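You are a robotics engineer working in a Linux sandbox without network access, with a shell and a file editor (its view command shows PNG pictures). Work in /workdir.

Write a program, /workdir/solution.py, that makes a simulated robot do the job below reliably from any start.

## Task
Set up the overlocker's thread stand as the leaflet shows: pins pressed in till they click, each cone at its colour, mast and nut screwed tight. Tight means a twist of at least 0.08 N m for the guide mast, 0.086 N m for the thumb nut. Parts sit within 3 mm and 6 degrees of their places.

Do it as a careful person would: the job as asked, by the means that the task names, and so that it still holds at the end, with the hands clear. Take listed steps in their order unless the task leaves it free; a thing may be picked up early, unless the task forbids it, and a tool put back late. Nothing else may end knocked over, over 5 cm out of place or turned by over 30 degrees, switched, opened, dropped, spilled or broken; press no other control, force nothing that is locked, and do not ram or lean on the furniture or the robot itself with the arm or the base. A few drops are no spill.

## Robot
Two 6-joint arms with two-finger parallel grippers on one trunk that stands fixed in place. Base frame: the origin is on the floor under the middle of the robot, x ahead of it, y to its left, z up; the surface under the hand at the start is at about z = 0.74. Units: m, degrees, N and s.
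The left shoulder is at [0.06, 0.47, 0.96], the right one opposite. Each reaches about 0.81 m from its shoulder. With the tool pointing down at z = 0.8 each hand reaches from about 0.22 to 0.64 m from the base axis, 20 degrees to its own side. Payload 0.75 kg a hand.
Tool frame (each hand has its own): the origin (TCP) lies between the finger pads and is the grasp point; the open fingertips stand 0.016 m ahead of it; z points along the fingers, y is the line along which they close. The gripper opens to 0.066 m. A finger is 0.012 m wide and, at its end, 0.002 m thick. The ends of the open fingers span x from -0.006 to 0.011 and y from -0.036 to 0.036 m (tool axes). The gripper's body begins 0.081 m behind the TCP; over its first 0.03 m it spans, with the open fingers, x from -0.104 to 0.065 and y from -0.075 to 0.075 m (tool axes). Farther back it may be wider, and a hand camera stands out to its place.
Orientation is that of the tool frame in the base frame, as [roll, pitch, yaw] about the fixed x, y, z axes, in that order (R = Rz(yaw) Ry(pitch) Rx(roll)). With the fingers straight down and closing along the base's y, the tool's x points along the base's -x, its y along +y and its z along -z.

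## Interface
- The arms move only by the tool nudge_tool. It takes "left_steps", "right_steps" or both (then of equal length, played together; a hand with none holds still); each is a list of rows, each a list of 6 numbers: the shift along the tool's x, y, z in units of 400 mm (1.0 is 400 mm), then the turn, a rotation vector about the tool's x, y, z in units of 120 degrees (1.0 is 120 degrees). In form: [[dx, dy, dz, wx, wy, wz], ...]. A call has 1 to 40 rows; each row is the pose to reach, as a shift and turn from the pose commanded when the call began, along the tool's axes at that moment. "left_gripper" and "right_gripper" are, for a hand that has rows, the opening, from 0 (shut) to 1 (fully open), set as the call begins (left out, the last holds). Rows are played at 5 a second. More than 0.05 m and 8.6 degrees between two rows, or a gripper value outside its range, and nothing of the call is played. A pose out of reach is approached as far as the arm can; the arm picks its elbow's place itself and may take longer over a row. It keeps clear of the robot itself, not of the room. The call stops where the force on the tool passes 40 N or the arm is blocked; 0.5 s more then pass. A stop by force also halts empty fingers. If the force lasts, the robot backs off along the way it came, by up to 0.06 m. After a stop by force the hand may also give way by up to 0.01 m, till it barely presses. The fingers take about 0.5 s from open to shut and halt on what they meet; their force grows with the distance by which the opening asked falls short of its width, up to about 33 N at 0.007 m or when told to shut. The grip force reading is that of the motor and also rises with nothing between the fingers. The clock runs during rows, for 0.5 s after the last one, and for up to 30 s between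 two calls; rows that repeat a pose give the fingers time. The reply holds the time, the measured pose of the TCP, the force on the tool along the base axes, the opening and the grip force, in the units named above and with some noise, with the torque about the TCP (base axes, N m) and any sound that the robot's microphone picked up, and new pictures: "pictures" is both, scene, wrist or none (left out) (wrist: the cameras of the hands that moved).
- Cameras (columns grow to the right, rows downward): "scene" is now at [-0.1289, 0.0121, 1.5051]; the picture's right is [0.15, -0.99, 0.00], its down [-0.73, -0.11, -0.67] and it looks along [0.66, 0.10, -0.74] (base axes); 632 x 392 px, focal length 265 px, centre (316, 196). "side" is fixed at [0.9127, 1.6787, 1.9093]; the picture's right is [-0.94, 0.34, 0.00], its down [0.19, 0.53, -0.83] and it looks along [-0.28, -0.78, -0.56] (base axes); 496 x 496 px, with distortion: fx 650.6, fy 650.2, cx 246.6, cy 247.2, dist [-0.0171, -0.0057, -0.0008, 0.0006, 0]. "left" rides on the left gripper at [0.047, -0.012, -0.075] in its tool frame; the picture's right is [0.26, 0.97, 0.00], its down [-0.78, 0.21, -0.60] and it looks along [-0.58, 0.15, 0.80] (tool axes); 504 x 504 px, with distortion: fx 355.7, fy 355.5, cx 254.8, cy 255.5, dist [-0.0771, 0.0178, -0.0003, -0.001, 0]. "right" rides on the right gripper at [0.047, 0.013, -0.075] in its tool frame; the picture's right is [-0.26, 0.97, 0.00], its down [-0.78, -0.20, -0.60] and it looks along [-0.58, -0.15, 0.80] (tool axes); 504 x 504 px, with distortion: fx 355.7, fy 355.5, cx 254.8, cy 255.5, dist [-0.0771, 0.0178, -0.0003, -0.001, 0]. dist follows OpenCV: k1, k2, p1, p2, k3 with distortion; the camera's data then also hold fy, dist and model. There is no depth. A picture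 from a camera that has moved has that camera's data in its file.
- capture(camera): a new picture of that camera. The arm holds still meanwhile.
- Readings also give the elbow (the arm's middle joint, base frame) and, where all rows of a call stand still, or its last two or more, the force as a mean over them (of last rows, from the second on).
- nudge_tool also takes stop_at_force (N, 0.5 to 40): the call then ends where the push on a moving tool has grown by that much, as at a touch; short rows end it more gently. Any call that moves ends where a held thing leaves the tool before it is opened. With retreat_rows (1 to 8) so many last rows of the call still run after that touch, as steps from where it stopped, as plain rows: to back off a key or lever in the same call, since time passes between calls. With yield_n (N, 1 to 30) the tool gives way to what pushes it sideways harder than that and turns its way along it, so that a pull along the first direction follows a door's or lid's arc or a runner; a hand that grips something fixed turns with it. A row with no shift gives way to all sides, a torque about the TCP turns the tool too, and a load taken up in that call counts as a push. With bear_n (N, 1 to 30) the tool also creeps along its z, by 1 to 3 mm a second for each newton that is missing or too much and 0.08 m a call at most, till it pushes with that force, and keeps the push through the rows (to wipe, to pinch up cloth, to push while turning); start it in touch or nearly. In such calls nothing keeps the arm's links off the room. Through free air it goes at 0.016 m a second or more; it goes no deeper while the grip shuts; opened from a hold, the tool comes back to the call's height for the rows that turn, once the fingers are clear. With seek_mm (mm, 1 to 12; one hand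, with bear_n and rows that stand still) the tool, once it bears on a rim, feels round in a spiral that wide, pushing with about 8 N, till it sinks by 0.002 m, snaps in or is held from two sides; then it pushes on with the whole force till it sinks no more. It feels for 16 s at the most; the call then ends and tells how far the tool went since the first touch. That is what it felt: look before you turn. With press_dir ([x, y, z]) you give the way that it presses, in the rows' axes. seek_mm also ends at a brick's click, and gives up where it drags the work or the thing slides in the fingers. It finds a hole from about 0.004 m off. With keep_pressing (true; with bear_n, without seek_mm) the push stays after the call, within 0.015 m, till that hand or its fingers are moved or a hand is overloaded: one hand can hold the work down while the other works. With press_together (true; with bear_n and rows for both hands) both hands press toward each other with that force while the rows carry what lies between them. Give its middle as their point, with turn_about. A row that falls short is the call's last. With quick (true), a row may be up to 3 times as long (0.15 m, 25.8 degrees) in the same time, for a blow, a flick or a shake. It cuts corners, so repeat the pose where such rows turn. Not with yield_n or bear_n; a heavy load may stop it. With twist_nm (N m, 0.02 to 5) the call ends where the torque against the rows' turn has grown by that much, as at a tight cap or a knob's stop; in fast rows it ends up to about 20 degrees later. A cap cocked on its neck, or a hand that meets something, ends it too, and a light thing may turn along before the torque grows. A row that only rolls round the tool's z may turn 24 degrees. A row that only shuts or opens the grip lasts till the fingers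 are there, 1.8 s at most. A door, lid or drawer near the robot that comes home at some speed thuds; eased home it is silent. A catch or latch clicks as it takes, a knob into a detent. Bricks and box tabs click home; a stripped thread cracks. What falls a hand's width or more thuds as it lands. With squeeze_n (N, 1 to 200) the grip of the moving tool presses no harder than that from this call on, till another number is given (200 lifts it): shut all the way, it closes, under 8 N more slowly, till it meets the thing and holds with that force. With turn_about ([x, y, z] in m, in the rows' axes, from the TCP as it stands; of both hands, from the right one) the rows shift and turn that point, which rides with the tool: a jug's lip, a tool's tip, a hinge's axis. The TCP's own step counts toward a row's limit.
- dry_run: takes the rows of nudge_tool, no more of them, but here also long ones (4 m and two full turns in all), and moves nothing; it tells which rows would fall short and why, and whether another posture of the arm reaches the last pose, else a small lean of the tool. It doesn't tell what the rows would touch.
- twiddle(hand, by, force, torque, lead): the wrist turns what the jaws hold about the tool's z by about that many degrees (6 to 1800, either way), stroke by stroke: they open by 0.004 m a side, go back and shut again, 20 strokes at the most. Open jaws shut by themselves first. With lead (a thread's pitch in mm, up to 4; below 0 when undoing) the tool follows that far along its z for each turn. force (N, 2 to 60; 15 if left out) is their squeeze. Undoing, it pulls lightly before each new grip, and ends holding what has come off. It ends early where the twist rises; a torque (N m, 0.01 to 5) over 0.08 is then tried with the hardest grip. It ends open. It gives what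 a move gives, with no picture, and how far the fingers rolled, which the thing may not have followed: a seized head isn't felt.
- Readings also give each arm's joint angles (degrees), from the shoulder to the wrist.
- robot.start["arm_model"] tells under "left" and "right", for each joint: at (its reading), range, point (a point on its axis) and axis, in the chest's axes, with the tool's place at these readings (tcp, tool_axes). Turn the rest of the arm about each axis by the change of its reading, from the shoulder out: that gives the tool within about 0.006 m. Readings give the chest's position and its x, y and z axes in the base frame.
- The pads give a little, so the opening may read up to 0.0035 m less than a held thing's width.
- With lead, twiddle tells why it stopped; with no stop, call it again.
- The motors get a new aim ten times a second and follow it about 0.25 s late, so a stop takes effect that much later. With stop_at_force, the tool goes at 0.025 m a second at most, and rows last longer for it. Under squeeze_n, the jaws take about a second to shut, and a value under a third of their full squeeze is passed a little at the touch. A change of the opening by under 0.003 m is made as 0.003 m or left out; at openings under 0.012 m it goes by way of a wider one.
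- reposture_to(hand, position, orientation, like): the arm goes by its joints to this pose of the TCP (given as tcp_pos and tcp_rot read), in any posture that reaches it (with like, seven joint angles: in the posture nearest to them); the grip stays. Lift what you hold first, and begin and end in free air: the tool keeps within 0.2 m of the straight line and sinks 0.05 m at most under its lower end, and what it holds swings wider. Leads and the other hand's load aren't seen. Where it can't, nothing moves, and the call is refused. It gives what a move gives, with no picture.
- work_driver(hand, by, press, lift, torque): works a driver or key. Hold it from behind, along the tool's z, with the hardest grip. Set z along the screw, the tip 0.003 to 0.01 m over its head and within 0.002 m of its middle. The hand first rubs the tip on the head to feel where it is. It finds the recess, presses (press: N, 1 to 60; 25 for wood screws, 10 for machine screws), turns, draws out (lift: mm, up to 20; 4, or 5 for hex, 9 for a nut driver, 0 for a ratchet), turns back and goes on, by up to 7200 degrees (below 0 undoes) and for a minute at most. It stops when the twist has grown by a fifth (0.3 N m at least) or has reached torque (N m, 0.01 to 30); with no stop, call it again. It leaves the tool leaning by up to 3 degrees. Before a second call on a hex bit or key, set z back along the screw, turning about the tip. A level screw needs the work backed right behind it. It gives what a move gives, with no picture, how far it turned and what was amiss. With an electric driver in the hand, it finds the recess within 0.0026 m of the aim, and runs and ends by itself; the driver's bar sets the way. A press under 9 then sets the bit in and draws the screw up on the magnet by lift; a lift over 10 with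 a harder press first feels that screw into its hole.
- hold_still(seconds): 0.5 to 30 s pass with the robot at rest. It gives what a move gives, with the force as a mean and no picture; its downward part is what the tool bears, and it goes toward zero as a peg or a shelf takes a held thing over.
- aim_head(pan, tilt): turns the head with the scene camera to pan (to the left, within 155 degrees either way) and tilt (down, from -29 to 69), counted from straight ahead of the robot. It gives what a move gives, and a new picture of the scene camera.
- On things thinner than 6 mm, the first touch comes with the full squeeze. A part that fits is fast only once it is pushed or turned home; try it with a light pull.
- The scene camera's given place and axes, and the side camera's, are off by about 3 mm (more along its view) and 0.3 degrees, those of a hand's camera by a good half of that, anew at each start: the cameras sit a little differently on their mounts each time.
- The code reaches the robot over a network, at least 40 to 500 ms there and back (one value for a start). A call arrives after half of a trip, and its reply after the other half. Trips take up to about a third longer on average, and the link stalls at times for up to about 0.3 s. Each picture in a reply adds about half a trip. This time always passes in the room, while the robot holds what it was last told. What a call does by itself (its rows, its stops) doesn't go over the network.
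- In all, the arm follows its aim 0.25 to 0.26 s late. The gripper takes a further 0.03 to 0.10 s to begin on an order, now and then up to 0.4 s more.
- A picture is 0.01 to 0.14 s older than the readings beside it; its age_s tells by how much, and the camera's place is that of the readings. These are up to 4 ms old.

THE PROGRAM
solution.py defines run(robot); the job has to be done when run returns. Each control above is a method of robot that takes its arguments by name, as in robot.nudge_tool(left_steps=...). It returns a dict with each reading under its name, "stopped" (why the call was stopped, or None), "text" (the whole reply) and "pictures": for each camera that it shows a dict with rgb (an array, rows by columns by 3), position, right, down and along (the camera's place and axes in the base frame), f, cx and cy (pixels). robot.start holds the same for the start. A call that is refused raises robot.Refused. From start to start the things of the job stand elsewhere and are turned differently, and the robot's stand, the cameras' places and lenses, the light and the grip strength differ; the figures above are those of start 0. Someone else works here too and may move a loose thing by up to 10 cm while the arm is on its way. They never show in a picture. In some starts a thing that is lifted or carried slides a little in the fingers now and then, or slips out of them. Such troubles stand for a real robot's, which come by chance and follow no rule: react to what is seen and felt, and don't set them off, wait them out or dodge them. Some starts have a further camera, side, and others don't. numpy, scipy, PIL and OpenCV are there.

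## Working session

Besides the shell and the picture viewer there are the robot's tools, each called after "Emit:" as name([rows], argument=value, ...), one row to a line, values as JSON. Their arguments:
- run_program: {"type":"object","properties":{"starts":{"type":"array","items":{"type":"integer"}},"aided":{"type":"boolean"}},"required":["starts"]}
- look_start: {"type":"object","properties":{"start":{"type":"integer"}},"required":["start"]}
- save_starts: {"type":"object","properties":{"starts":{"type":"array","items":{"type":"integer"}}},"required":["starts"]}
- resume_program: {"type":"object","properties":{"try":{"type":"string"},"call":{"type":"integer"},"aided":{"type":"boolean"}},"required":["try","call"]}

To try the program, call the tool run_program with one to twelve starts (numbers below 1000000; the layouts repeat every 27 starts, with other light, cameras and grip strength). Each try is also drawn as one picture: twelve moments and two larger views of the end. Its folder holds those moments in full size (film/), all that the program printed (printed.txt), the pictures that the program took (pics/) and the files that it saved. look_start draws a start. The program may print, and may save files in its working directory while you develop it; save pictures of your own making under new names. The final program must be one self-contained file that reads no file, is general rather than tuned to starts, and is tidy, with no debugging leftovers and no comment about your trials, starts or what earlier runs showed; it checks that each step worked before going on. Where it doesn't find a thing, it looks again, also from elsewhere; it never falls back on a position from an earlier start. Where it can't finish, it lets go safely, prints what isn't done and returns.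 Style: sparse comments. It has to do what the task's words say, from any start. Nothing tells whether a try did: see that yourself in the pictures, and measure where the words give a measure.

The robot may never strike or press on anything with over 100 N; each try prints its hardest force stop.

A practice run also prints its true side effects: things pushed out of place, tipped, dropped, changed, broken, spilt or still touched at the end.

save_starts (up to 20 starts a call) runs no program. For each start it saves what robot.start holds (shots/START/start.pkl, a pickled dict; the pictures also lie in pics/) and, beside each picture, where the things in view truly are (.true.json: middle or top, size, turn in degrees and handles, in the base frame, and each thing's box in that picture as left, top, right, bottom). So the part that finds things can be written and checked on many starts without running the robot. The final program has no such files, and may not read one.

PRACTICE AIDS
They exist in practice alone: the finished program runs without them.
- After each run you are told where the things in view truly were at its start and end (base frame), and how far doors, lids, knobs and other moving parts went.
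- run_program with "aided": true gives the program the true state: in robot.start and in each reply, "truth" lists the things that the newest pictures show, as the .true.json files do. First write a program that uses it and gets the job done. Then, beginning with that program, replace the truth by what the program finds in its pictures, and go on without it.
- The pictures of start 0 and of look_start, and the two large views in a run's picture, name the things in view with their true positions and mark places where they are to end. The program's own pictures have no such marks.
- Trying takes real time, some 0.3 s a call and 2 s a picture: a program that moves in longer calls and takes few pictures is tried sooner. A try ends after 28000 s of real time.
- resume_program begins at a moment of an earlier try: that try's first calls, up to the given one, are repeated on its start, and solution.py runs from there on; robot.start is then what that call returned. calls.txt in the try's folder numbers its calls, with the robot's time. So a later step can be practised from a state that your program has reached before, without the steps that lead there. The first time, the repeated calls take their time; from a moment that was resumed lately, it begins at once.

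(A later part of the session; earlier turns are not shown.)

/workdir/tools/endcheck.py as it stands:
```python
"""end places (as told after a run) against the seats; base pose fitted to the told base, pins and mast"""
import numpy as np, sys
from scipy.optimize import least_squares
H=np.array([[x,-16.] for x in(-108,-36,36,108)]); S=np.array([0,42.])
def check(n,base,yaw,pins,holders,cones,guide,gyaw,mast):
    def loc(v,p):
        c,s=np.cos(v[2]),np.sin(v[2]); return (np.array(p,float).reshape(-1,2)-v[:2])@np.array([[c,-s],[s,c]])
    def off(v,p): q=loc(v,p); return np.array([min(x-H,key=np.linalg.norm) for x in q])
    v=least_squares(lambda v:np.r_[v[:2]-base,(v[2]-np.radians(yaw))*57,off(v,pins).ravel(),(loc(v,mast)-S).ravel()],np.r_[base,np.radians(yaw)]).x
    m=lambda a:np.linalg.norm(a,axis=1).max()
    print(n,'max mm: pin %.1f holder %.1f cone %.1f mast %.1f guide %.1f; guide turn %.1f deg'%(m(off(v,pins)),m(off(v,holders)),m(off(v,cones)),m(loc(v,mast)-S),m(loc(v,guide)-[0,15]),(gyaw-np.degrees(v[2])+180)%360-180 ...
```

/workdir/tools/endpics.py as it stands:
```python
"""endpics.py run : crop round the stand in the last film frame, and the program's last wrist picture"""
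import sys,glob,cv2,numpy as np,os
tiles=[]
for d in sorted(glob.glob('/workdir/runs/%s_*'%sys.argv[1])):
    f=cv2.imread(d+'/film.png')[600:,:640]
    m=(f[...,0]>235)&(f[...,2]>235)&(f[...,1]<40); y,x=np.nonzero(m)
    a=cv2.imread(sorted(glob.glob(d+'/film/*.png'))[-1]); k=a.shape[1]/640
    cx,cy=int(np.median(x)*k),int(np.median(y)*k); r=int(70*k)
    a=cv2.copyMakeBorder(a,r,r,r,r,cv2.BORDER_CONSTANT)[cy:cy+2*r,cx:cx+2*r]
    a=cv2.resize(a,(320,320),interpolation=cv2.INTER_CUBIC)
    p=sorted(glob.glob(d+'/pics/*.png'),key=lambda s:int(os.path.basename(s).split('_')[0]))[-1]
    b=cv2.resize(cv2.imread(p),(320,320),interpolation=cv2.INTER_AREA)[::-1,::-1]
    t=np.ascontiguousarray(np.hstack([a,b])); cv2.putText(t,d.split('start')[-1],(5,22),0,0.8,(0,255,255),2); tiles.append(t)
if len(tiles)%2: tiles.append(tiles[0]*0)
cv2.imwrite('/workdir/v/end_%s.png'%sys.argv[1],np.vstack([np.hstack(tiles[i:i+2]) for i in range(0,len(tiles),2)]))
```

View /workdir/v/end_062.png

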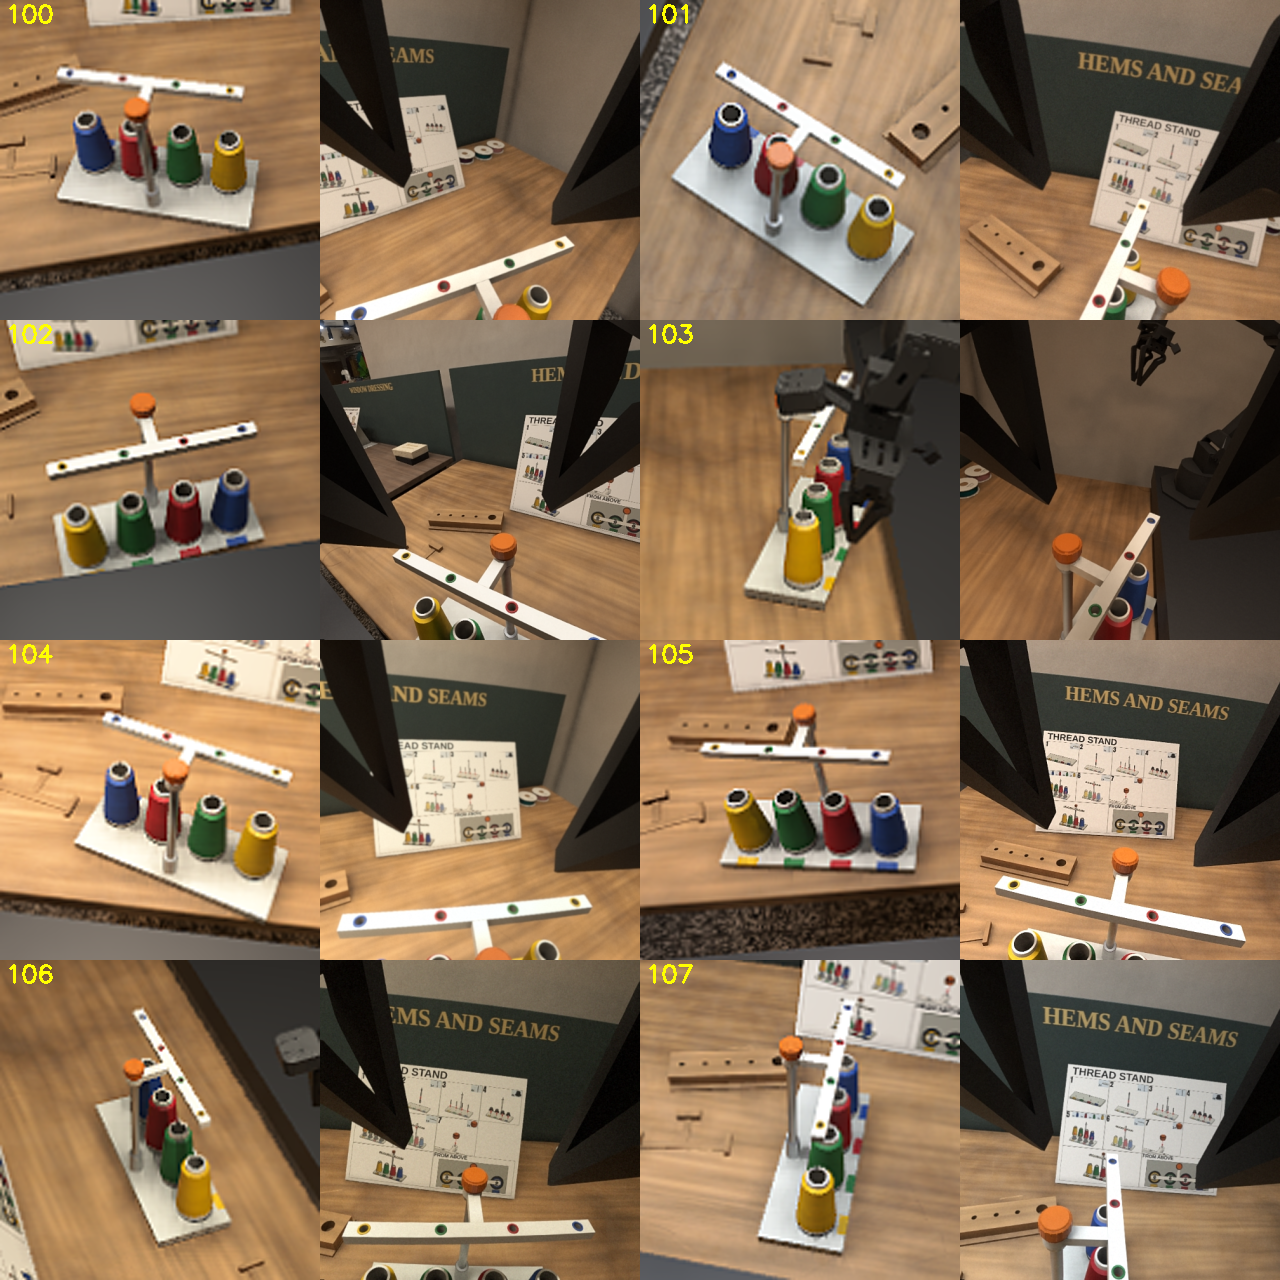

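Emit:
run_program(starts=[108,109,110,111,112,113,114,115], aided=false)

```text
start 108: the program ran to its end; ended at 2225 s after 941 calls; force stops 0; side effects: none; picture: runs/063_start108/film.png
truly, at the start (base frame, m): stand base middle [0.416, 0.091, 0.756], turned -89.0 degrees; cone holder middle [0.255, 0.361, 0.757], turned 75.0 degrees; overlock cone middle [0.638, -0.231, 0.792], turned 67.0 degrees; cone holder middle [0.59, 0.125, 0.757], turned -62.0 degrees; overlock cone middle [0.37, -0.193, 0.792], turned -140.0 degrees; cone holder middle [0.271, 0.171, 0.757], turned -123.0 degrees; overlock cone middle [0.393, -0.352, 0.792], turned 162.0 degrees; cone holder middle [0.264, -0.054, 0.757], turned 76.0 degrees; overlock cone middle [0.516, -0.202, 0.792], turned 60.0 degrees; thread guide middle [0.368, 0.443, 0.753], turned -85.0 degrees; spool pin middle [0.52, 0.47, 0.791], turned -62.0 degrees; spool pin middle [0.539, 0.435, 0.791], turned -62.0 degrees; spool pin middle [0.557, 0.399, 0.791], turned -62.0 degrees; spool pin middle [0.576, 0.364, 0.791], turned -62.0 degrees; guide mast middle [0.598, 0.322, 0.858], turned -62.0 degrees; thumb nut middle [0.274, -0.198, 0.75], turned 167.0 degrees
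truly, at the end (base frame, m): stand base middle [0.379, 0.13, 0.756], turned -79.0 degrees; cone holder middle [0.384, 0.021, 0.775], turned -112.0 degrees; overlock cone middle [0.343, 0.233, 0.814], turned 147.0 degrees; cone holder middle [0.343, 0.233, 0.775], turned 172.0 degrees; overlock cone middle [0.355, 0.163, 0.814], turned 17.0 degrees; cone holder middle [0.37, 0.092, 0.775], turned -114.0 degrees; overlock cone middle [0.369, 0.091, 0.814], turned 39.0 degrees; cone holder middle [0.357, 0.162, 0.775], turned -160.0 degrees; overlock cone middle [0.383, 0.021, 0.814], turned 42.0 degrees; thread guide middle [0.394, 0.135, 0.964], turned -86.0 degrees; spool pin middle [0.343, 0.233, 0.789], turned 167.0 degrees; spool pin middle [0.357, 0.163, 0.79], turned -133.0 degrees; spool pin middle [0.37, 0.092, 0.789], turned -77.0 degrees; spool pin middle [0.383, 0.021, 0.789], turned -88.0 degrees; guide mast middle [0.42, 0.138, 0.87], turned -131.0 degrees; thumb nut middle [0.42, 0.138, 0.98], turned -132.0 degrees
Trying to put cone 3 of 4 in its place: the red cone has slipped out of the fingers.
Not done: the guide is clamped askew.

start 109: the program ran to its end; ended at 2310 s after 1038 calls; force stops 0; side effects: none; picture: runs/063_start109/film.png
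truly, at the start (base frame, m): stand base middle [0.428, -0.122, 0.756], turned -91.0 degrees; cone holder middle [0.574, -0.199, 0.757], turned 100.0 degrees; overlock cone middle [0.531, -0.491, 0.792], turned -144.0 degrees; cone holder middle [0.284, -0.03, 0.757], turned -166.0 degrees; overlock cone middle [0.455, -0.369, 0.792], turned -57.0 degrees; cone holder middle [0.302, -0.125, 0.757], turned 108.0 degrees; overlock cone middle [0.383, -0.548, 0.792], turned 65.0 degrees; cone holder middle [0.308, -0.402, 0.757], turned -150.0 degrees; overlock cone middle [0.62, -0.362, 0.792], turned 145.0 degrees; thread guide middle [0.289, 0.304, 0.746], turned 85.0 degrees; spool pin middle [0.582, 0.167, 0.791], turned -89.0 degrees; spool pin middle [0.583, 0.127, 0.791], turned -89.0 degrees; spool pin middle [0.584, 0.087, 0.791], turned -89.0 degrees; spool pin middle [0.585, 0.047, 0.791], turned -89.0 degrees; guide mast middle [0.586, -0.001, 0.858], turned -89.0 degrees; thumb nut middle [0.32, -0.251, 0.75], turned 74.0 degrees
truly, at the end (base frame, m): stand base middle [0.293, -0.052, 0.756], turned -77.0 degrees; cone holder middle [0.285, -0.09, 0.775], turned 72.0 degrees; overlock cone middle [0.252, 0.051, 0.814], turned -76.0 degrees; cone holder middle [0.269, -0.02, 0.775], turned -76.0 degrees; overlock cone middle [0.268, -0.018, 0.814], turned 44.0 degrees; cone holder middle [0.252, 0.05, 0.775], turned 125.0 degrees; overlock cone middle [0.285, -0.09, 0.814], turned 169.0 degrees; cone holder middle [0.302, -0.16, 0.775], turned -43.0 degrees; overlock cone middle [0.302, -0.159, 0.814], turned -158.0 degrees; thread guide middle [0.308, -0.047, 0.964], turned -78.0 degrees; spool pin middle [0.252, 0.05, 0.789], turned -111.0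 degrees; spool pin middle [0.286, -0.09, 0.789], turned -111.0 degrees; spool pin middle [0.269, -0.02, 0.79], turned -53.0 degrees; spool pin middle [0.302, -0.16, 0.789], turned -117.0 degrees; guide mast middle [0.334, -0.042, 0.87], turned -55.0 degrees; thumb nut middle [0.334, -0.042, 0.98], turned -130.0 degrees

start 110: the program ran to its end; ended at 2670 s after 1038 calls; force stops 0; side effects: none; picture: runs/063_start110/film.png
truly, at the start (base frame, m): stand base middle [0.546, 0.117, 0.756], turned 1.0 degrees; cone holder middle [0.309, 0.183, 0.757], turned -66.0 degrees; overlock cone middle [0.557, -0.254, 0.792], turned -2.0 degrees; cone holder middle [0.302, 0.294, 0.757], turned -120.0 degrees; overlock cone middle [0.452, -0.088, 0.792], turned -154.0 degrees; cone holder middle [0.317, 0.048, 0.757], turned -85.0 degrees; overlock cone middle [0.404, -0.199, 0.792], turned -122.0 degrees; cone holder middle [0.359, -0.068, 0.757], turned -152.0 degrees; overlock cone middle [0.574, -0.112, 0.792], turned 113.0 degrees; thread guide middle [0.43, 0.435, 0.758], turned -79.0 degrees; spool pin middle [0.629, 0.417, 0.791], turned -81.0 degrees; spool pin middle [0.635, 0.378, 0.791], turned -81.0 degrees; spool pin middle [0.642, 0.339, 0.791], turned -81.0 degrees; spool pin middle [0.648, 0.299, 0.791], turned -81.0 degrees; guide mast middle [0.656, 0.252, 0.858], turned -81.0 degrees; thumb nut middle [0.31, -0.205, 0.75], turned 143.0 degrees
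truly, at the end (base frame, m): stand base middle [0.455, 0.118, 0.756], turned 15.0 degrees; cone holder middle [0.495, 0.113, 0.775], turned 61.0 degrees; overlock cone middle [0.356, 0.074, 0.814], turned 38.0 degrees; cone holder middle [0.425, 0.093, 0.775], turned 100.0 degrees; overlock cone middle [0.425, 0.093, 0.814], turned -65.0 degrees; cone holder middle [0.356, 0.073, 0.775], turned 120.0 degrees; overlock cone middle [0.495, 0.113, 0.814], turned 2.0 degrees; cone holder middle [0.564, 0.131, 0.775], turned -173.0 degrees; overlock cone middle [0.565, 0.132, 0.814], turned 127.0 degrees; thread guide middle [0.451, 0.133, 0.964], turned 16.0 degrees; spool pin middle [0.494, 0.112, 0.789], turned 29.0 degrees; spool pin middle [0.425, 0.093, 0.789], turned -70.0 degrees; spool pin middle [0.564, 0.131, 0.789], turned -152.0 degrees; spool pin middle [0.356, 0.073, 0.789], turned -82.0 degrees; guide mast middle [0.444, 0.158, 0.87], turned -126.0 degrees; thumb nut middle [0.444, 0.158, 0.98], turned -151.0 degrees
Trying to bring the base into reach: the holder is not where it was.

start 111: the program ran to its end; ended at 2768 s after 1077 calls; force stops 0; side effects: none; picture: runs/063_start111/film.png
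truly, at the start (base frame, m): stand base middle [0.539, -0.063, 0.756], turned 9.0 degrees; cone holder middle [0.326, 0.114, 0.757], turned -89.0 degrees; overlock cone middle [0.59, -0.354, 0.792], turned 111.0 degrees; cone holder middle [0.324, -0.019, 0.757], turned -161.0 degrees; overlock cone middle [0.448, -0.266, 0.792], turned 163.0 degrees; cone holder middle [0.329, -0.158, 0.757], turned 95.0 degrees; overlock cone middle [0.441, -0.416, 0.792], turned -177.0 degrees; cone holder middle [0.325, -0.258, 0.757], turned -11.0 degrees; overlock cone middle [0.59, -0.253, 0.792], turned -53.0 degrees; thread guide middle [0.463, 0.215, 0.76], turned -68.0 degrees; spool pin middle [0.61, 0.282, 0.791], turned -85.0 degrees; spool pin middle [0.613, 0.242, 0.791], turned -85.0 degrees; spool pin middle [0.617, 0.203, 0.791], turned -85.0 degrees; spool pin middle [0.62, 0.163, 0.791], turned -85.0 degrees; guide mast middle [0.625, 0.115, 0.858], turned -85.0 degrees; thumb nut middle [0.349, -0.462, 0.75], turned -126.0 degrees
truly, at the end (base frame, m): stand base middle [0.406, -0.065, 0.756], turned 41.0 degrees; cone holder middle [0.443, -0.053, 0.775], turned -51.0 degrees; overlock cone middle [0.336, -0.146, 0.814], turned 139.0 degrees; cone holder middle [0.498, -0.006, 0.775], turned 51.0 degrees; overlock cone middle [0.39, -0.1, 0.814], turned 127.0 degrees; cone holder middle [0.389, -0.101, 0.775], turned -167.0 degrees; overlock cone middle [0.443, -0.053, 0.814], turned 172.0 degrees; cone holder middle [0.335, -0.147, 0.775], turned -69.0 degrees; overlock cone middle [0.499, -0.005, 0.814], turned 32.0 degrees; thread guide middle [0.395, -0.053, 0.964], turned 40.0 degrees; spool pin middle [0.389, -0.1, 0.789], turned -23.0 degrees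; spool pin middle [0.498, -0.006, 0.789], turned -133.0 degrees; spool pin middle [0.334, -0.148, 0.789], turned -152.0 degrees; spool pin middle [0.443, -0.053, 0.789], turned 156.0 degrees; guide mast middle [0.378, -0.033, 0.87], turned -103.0 degrees; thumb nut middle [0.378, -0.033, 0.98], turned -162.0 degrees
Trying to bring the base into reach: the holder is not where it was.

start 112: the program ran to its end; ended at 2336 s after 956 calls; force stops 0; side effects: none; picture: runs/063_start112/film.png
truly, at the start (base frame, m): stand base middle [0.461, 0.079, 0.756], turned -92.0 degrees; cone holder middle [0.261, 0.267, 0.757], turned -80.0 degrees; overlock cone middle [0.492, -0.275, 0.792], turned 64.0 degrees; cone holder middle [0.592, 0.193, 0.757], turned -89.0 degrees; overlock cone middle [0.313, -0.109, 0.792], turned -146.0 degrees; cone holder middle [0.24, 0.174, 0.757], turned 133.0 degrees; overlock cone middle [0.374, -0.347, 0.792], turned 134.0 degrees; cone holder middle [0.316, 0.005, 0.757], turned 166.0 degrees; overlock cone middle [0.425, -0.133, 0.792], turned -61.0 degrees; thread guide middle [0.381, 0.402, 0.758], turned -88.0 degrees; spool pin middle [0.529, 0.451, 0.791], turned -97.0 degrees; spool pin middle [0.525, 0.412, 0.791], turned -97.0 degrees; spool pin middle [0.52, 0.372, 0.791], turned -97.0 degrees; spool pin middle [0.515, 0.332, 0.791], turned -97.0 degrees; guide mast middle [0.509, 0.285, 0.858], turned -97.0 degrees; thumb nut middle [0.365, -0.217, 0.75], turned 124.0 degrees
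truly, at the end (base frame, m): stand base middle [0.367, 0.095, 0.756], turned -73.0 degrees; cone holder middle [0.384, -0.012, 0.775], turned 40.0 degrees; overlock cone middle [0.321, 0.195, 0.814], turned 2.0 degrees; cone holder middle [0.363, 0.056, 0.775], turned -55.0 degrees; overlock cone middle [0.341, 0.125, 0.814], turned -158.0 degrees; cone holder middle [0.32, 0.194, 0.775], turned 48.0 degrees; overlock cone middle [0.362, 0.056, 0.814], turned 59.0 degrees; cone holder middle [0.342, 0.126, 0.775], turned -100.0 degrees; overlock cone middle [0.383, -0.012, 0.814], turned -73.0 degrees; thread guide middle [0.382, 0.1, 0.964], turned -73.0 degrees; spool pin middle [0.321, 0.194, 0.79], turned -15.0 degrees; spool pin middle [0.383, -0.013, 0.789], turned -143.0 degrees; spool pin middle [0.362, 0.056, 0.789], turned -133.0 degrees; spool pin middle [0.342, 0.125, 0.789], turned 171.0 degrees; guide mast middle [0.408, 0.107, 0.87], turned -123.0 degrees; thumb nut middle [0.408, 0.107, 0.98], turned -23.0 degrees

start 113: the program ran to its end; ended at 2116 s after 893 calls; force stops 0; side effects: none; picture: runs/063_start113/film.png
truly, at the start (base frame, m): stand base middle [0.388, 0.072, 0.756], turned -88.0 degrees; cone holder middle [0.268, 0.082, 0.757], turned -63.0 degrees; overlock cone middle [0.557, -0.255, 0.792], turned -1.0 degrees; cone holder middle [0.584, 0.199, 0.757], turned -125.0 degrees; overlock cone middle [0.45, -0.157, 0.792], turned -113.0 degrees; cone holder middle [0.606, 0.061, 0.757], turned 112.0 degrees; overlock cone middle [0.424, -0.323, 0.792], turned -116.0 degrees; cone holder middle [0.252, -0.219, 0.757], turned -178.0 degrees; overlock cone middle [0.584, -0.043, 0.792],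 turned 28.0 degrees; thread guide middle [0.308, 0.374, 0.746], turned -98.0 degrees; spool pin middle [0.528, 0.482, 0.791], turned -85.0 degrees; spool pin middle [0.532, 0.442, 0.791], turned -85.0 degrees; spool pin middle [0.536, 0.402, 0.791], turned -85.0 degrees; spool pin middle [0.54, 0.363, 0.791], turned -85.0 degrees; guide mast middle [0.544, 0.315, 0.858], turned -85.0 degrees; thumb nut middle [0.28, -0.098, 0.75], turned 85.0 degrees
truly, at the end (base frame, m): stand base middle [0.368, 0.12, 0.756], turned -79.0 degrees; cone holder middle [0.358, 0.082, 0.775], turned -33.0 degrees; overlock cone middle [0.332, 0.223, 0.814], turned 52.0 degrees; cone holder middle [0.346, 0.152, 0.775], turned -60.0 degrees; overlock cone middle [0.345, 0.151, 0.814], turned -12.0 degrees; cone holder middle [0.331, 0.223, 0.775], turned -2.0 degrees; overlock cone middle [0.359, 0.082, 0.814], turned -15.0 degrees; cone holder middle [0.372, 0.011, 0.775], turned -52.0 degrees; overlock cone middle [0.373, 0.012, 0.814], turned 33.0 degrees; thread guide middle [0.383, 0.122, 0.964], turned -77.0 degrees; spool pin middle [0.331, 0.223, 0.79], turned 160.0 degrees; spool pin middle [0.359, 0.081, 0.79], turned -91.0 degrees; spool pin middle [0.372, 0.011, 0.789], turned -90.0 degrees; spool pin middle [0.345, 0.152, 0.789], turned 169.0 degrees; guide mast middle [0.409, 0.128, 0.87], turned -97.0 degrees; thumb nut middle [0.409, 0.128, 0.98], turned 175.0 degrees

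start 114: the program ran to its end; ended at 2362 s after 1017 calls; force stops 0; side effects: none; picture: runs/063_start114/film.png
truly, at the start (base frame, m): stand base middle [0.418, -0.093, 0.756], turned -93.0 degrees; cone holder middle [0.286, 0.068, 0.757], turned 18.0 degrees; overlock cone middle [0.547, -0.411, 0.792], turned 78.0 degrees; cone holder middle [0.577, 0.029, 0.757], turned 54.0 degrees; overlock cone middle [0.484, -0.299, 0.792], turned 171.0 degrees; cone holder middle [0.299, -0.286, 0.757], turned 4.0 degrees; overlock cone middle [0.375, -0.428, 0.792], turned -81.0 degrees; cone holder middle [0.59, -0.19, 0.757], turned 14.0 degrees; overlock cone middle [0.572, -0.271, 0.792], turned 93.0 degrees; thread guide middle [0.318, 0.318, 0.752], turned 37.0 degrees; spool pin middle [0.573, 0.359, 0.791], turned -102.0 degrees; spool pin middle [0.565, 0.32, 0.791], turned -102.0 degrees; spool pin middle [0.556, 0.281, 0.791], turned -102.0 degrees; spool pin middle [0.548, 0.242, 0.791], turned -102.0 degrees; guide mast middle [0.538, 0.195, 0.858], turned -102.0 degrees; thumb nut middle [0.249, -0.118, 0.75], turned 84.0 degrees
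truly, at the end (base frame, m): stand base middle [0.295, -0.07, 0.756], turned -71.0 degrees; cone holder middle [0.268, -0.041, 0.775], turned -50.0 degrees; overlock cone middle [0.244, 0.027, 0.814], turned 150.0 degrees; cone holder middle [0.244, 0.026, 0.775], turned -62.0 degrees; overlock cone middle [0.267, -0.04, 0.814], turned 76.0 degrees; cone holder middle [0.291, -0.11, 0.775], turned -90.0 degrees; overlock cone middle [0.291, -0.109, 0.814], turned 57.0 degrees; cone holder middle [0.315, -0.178, 0.775], turned -128.0 degrees; overlock cone middle [0.316, -0.177, 0.814], turned 142.0 degrees; thread guide middle [0.309, -0.065, 0.964], turned -71.0 degrees; spool pin middle [0.268, -0.042, 0.789], turned 175.0 degrees; spool pin middle [0.244, 0.026, 0.789], turned 163.0 degrees; spool pin middle [0.292, -0.11, 0.789], turned 158.0 degrees; spool pin middle [0.315, -0.178, 0.789], turned 147.0 degrees; guide mast middle [0.334, -0.056, 0.87], turned -149.0 degrees; thumb nut middle [0.334, -0.056, 0.98], turned 16.0 degrees

start 115: the program ran to its end; ended at 2295 s after 927 calls; force stops 0; side effects: none; picture: runs/063_start115/film.png
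truly, at the start (base frame, m): stand base middle [0.439, -0.045, 0.756], turned -91.0 degrees; cone holder middle [0.592, 0.091, 0.757], turned -34.0 degrees; overlock cone middle [0.518, -0.355, 0.792], turned -103.0 degrees; cone holder middle [0.556, -0.071, 0.757], turned 52.0 degrees; overlock cone middle [0.348, -0.258, 0.792], turned 42.0 degrees; cone holder middle [0.283, -0.033, 0.757], turned 71.0 degrees; overlock cone middle [0.436, -0.407, 0.792], turned -97.0 degrees; cone holder middle [0.321, -0.379, 0.757], turned -174.0 degrees; overlock cone middle [0.595, -0.187, 0.792], turned 95.0 degrees; thread guide middle [0.317, 0.351, 0.75], turned 130.0 degrees; spool pin middle [0.516, 0.366, 0.791], turned -66.0 degrees; spool pin middle [0.533, 0.329, 0.791], turned -66.0 degrees; spool pin middle [0.549, 0.293, 0.791], turned -66.0 degrees; spool pin middle [0.565, 0.256, 0.791], turned -66.0 degrees; guide mast middle [0.585, 0.212, 0.858], turned -66.0 degrees; thumb nut middle [0.246, -0.271, 0.75], turned 147.0 degrees
truly, at the end (base frame, m): stand base middle [0.319, 0.048, 0.756], turned -65.0 degrees; cone holder middle [0.26, 0.139, 0.775], turned -136.0 degrees; overlock cone middle [0.26, 0.14, 0.814], turned -156.0 degrees; cone holder middle [0.29, 0.074, 0.775], turned 71.0 degrees; overlock cone middle [0.29, 0.075, 0.814], turned 145.0 degrees; cone holder middle [0.319, 0.009, 0.775], turned 125.0 degrees; overlock cone middle [0.32, 0.01, 0.814], turned 6.0 degrees; cone holder middle [0.349, -0.056, 0.775], turned -107.0 degrees; overlock cone middle [0.35, -0.056, 0.814], turned 124.0 degrees; thread guide middle [0.334, 0.055, 0.964], turned -65.0 degrees; spool pin middle [0.26, 0.14, 0.79], turned -109.0 degrees; spool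 pin middle [0.32, 0.009, 0.79], turned -61.0 degrees; spool pin middle [0.29, 0.075, 0.789], turned -120.0 degrees; spool pin middle [0.35, -0.056, 0.789], turned -73.0 degrees; guide mast middle [0.357, 0.066, 0.87], turned -118.0 degrees; thumb nut middle [0.357, 0.066, 0.98], turned 14.0 degrees
```

```bash
cd /workdir; cat > /tmp/e63.py <<'E'
import sys; sys.path.insert(0,'/workdir/tools')
from endcheck import check
check(108,[379,130],-79,[343,233,357,163,370,92,383,21],[384,21,343,233,370,92,357,162],[343,233,355,163,369,91,383,21],[394,135],-86,[420,138])
check(109,[293,-52],-77,[252,50,286,-90,269,-20,302,-160],[285,-90,269,-20,252,50,302,-160],[252,51,268,-18,285,-90,302,-159],[308,-47],-78,[334,-42])
check(110,[455,118],15,[494,112,425,93,564,131,356,73],[495,113,425,93,356,73,564,131],[356,74,425,93,495,113,565,132],[451,133],16,[444,158])
check(111,[406,-65],41,[389,-100,498,-6,334,-148,443,-53],[443,-53,498,-6,389,-101,335,-147],[336,-146,390,-100,443,-53,499,-5],[395,-53],40,[378,-33])
check(112,[367,95],-73,[321,194,383,-13,362,56,342,125],[384,-12,363,56,320,194,342,126],[321,195,341,125,362,56,383,-12],[382,100],-73,[408,107])
check(113,[368,120],-79,[331,223,359,81,372,11,345,152],[358,82,346,152,331,223,372,11],[332,223,345,151,359,82,373,12],[383,122],-77,[409,128])
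check(114,[295,-70],-71,[268,-42,244,26,292,-110,315,-178],[268,-41,244,26,291,-110,315,-178],[244,27,267,-40,291,-109,316,-177],[309,-65],-71,[334,-56])
check(115,[319,48],-65,[260,140,320,9,290,75,350,-56],[260,139,290,74,319,9,349,-56],[260,140,290,75,320,10,350,-56],[334,55],-65,[357,66])
E
python3 /tmp/e63.py; python3 tools/endpics.py 063; ls runs/063_start108/pics/*.png | xargs -n1 basename | sort -n | tail -14 | tr '\n' ' '; echo; tail -48 runs/063_start108/calls.txt | awk '{printf "%s:%s ", $1, $2} END{print ""}'; tail -3 runs/063_start108/calls.txt
```

```text
108 max mm: pin 0.6 holder 0.8 cone 1.6 mast 0.2 guide 2.1; guide turn -6.7 deg
109 max mm: pin 0.4 holder 0.7 cone 2.4 mast 0.3 guide 1.1; guide turn -1.3 deg
110 max mm: pin 0.6 holder 1.3 cone 1.5 mast 0.2 guide 0.9; guide turn 0.5 deg
111 max mm: pin 0.6 holder 0.8 cone 2.2 mast 0.1 guide 0.9; guide turn -0.9 deg
112 max mm: pin 0.3 holder 1.5 cone 1.1 mast 0.4 guide 0.7; guide turn 0.4 deg
113 max mm: pin 0.5 holder 1.0 cone 1.3 mast 0.2 guide 1.0; guide turn 2.0 deg
114 max mm: pin 0.5 holder 0.8 cone 1.9 mast 0.7 guide 0.5; guide turn -0.3 deg
115 max mm: pin 0.5 holder 1.0 cone 0.9 mast 0.5 guide 1.1; guide turn 0.3 deg
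821_left.png 821_right.png 824_left.png 824_right.png 828_left.png 854_left.png 876_left.png 897_left.png 918_left.png 935_left.png 951_left.png 967_left.png 984_left.png 1006_left.png 
894:2133.8 895:2134.9 896:2137.8 897:2142.9 898:2144.2 899:2145.9 900:2147.0 901:2149.9 902:2150.8 903:2154.9 904:2156.8 905:2158.3 906:2160.0 907:2161.1 908:2162.2 909:2163.3 910:2164.4 911:2165.5 912:2166.6 913:2169.9 914:2174.8 915:2176.1 916:2177.8 917:2178.9 918:2181.8 919:2182.7 920:2186.8 921:2188.7 922:2190.2 923:2191.9 924:2193.0 925:2194.1 926:2195.2 927:2196.3 928:2197.4 929:2198.5 930:2201.6 931:2206.2 932:2207.5 933:2209.4 934:2212.3 935:2213.8 936:2215.1 937:2216.8 938:2217.8 939:2220.4 940:2221.3 941:2224.8 
939 2220.4 s nudge_tool
940 2221.3 s nudge_tool
941 2224.8 s nudge_tool
```

View /workdir/v/end_063.png

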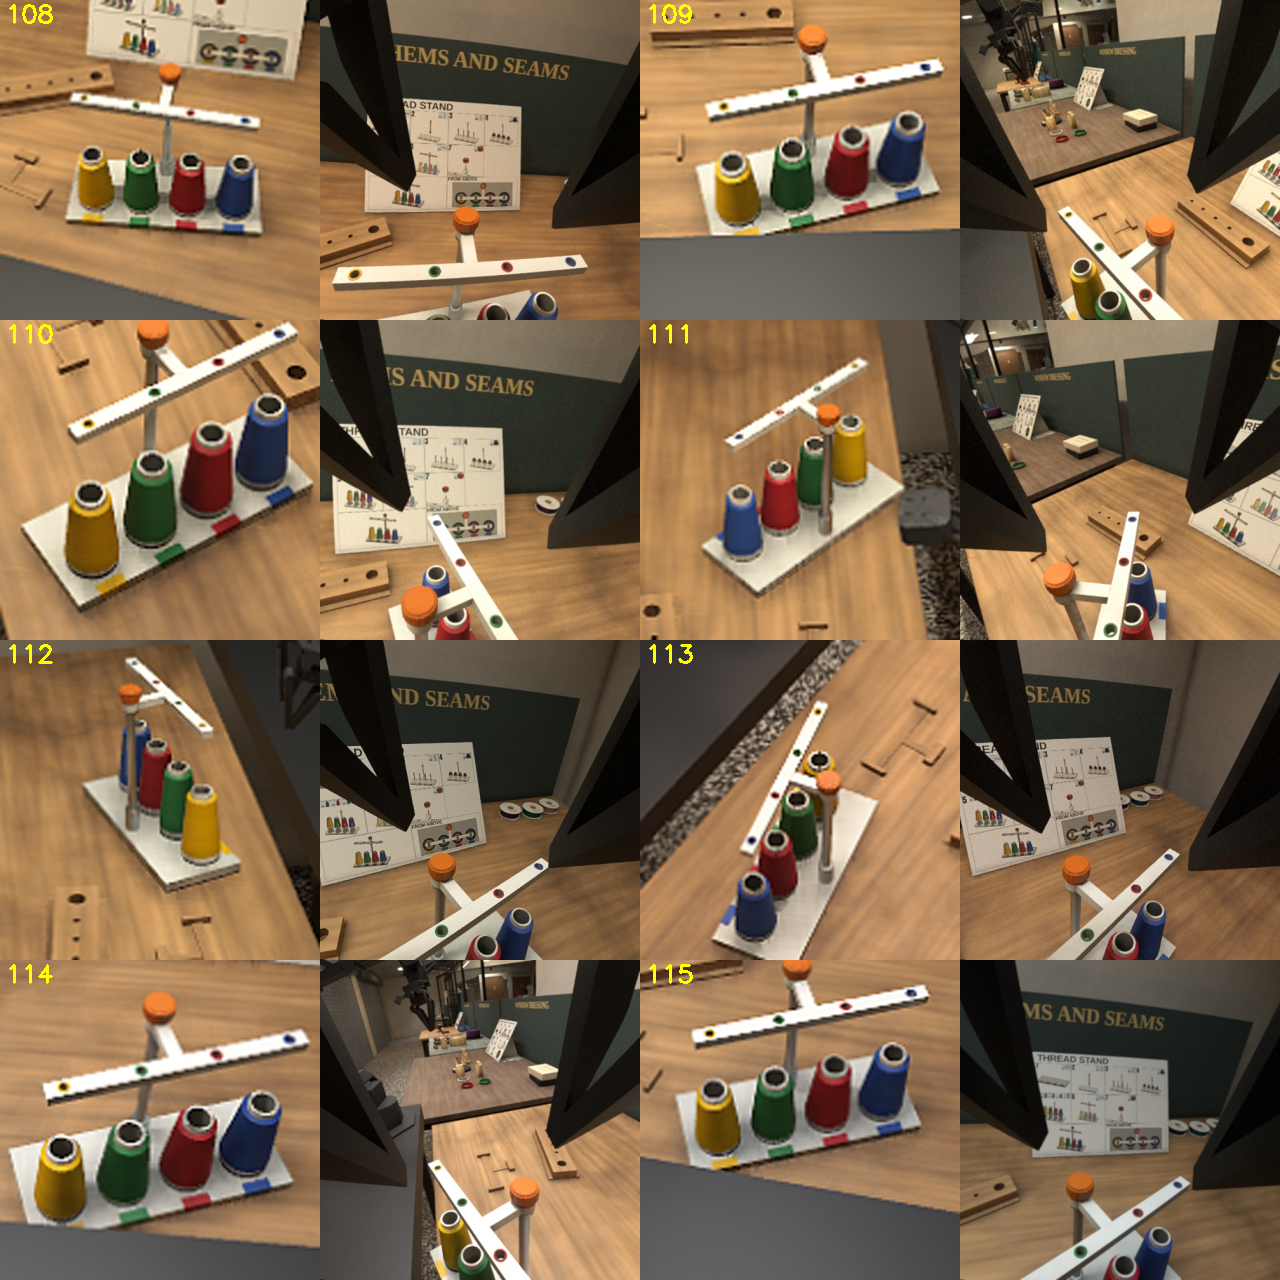

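```bash
cd /workdir && ls src && wc -l src/*.py && cmp solution.py bak/final_061.py && echo same
```

```text
a_geom.py
b_arm.py
c_view.py
d_parts.py
dev.py
e_find.py
f_plan.py
g_hands.py
h_room.py
i_handle.py
j_job.py
   124 src/a_geom.py
   223 src/b_arm.py
   221 src/c_view.py
   175 src/d_parts.py
   121 src/dev.py
   220 src/e_find.py
   192 src/f_plan.py
   103 src/g_hands.py
   358 src/h_room.py
   388 src/i_handle.py
   286 src/j_job.py
  2411 total
same
```

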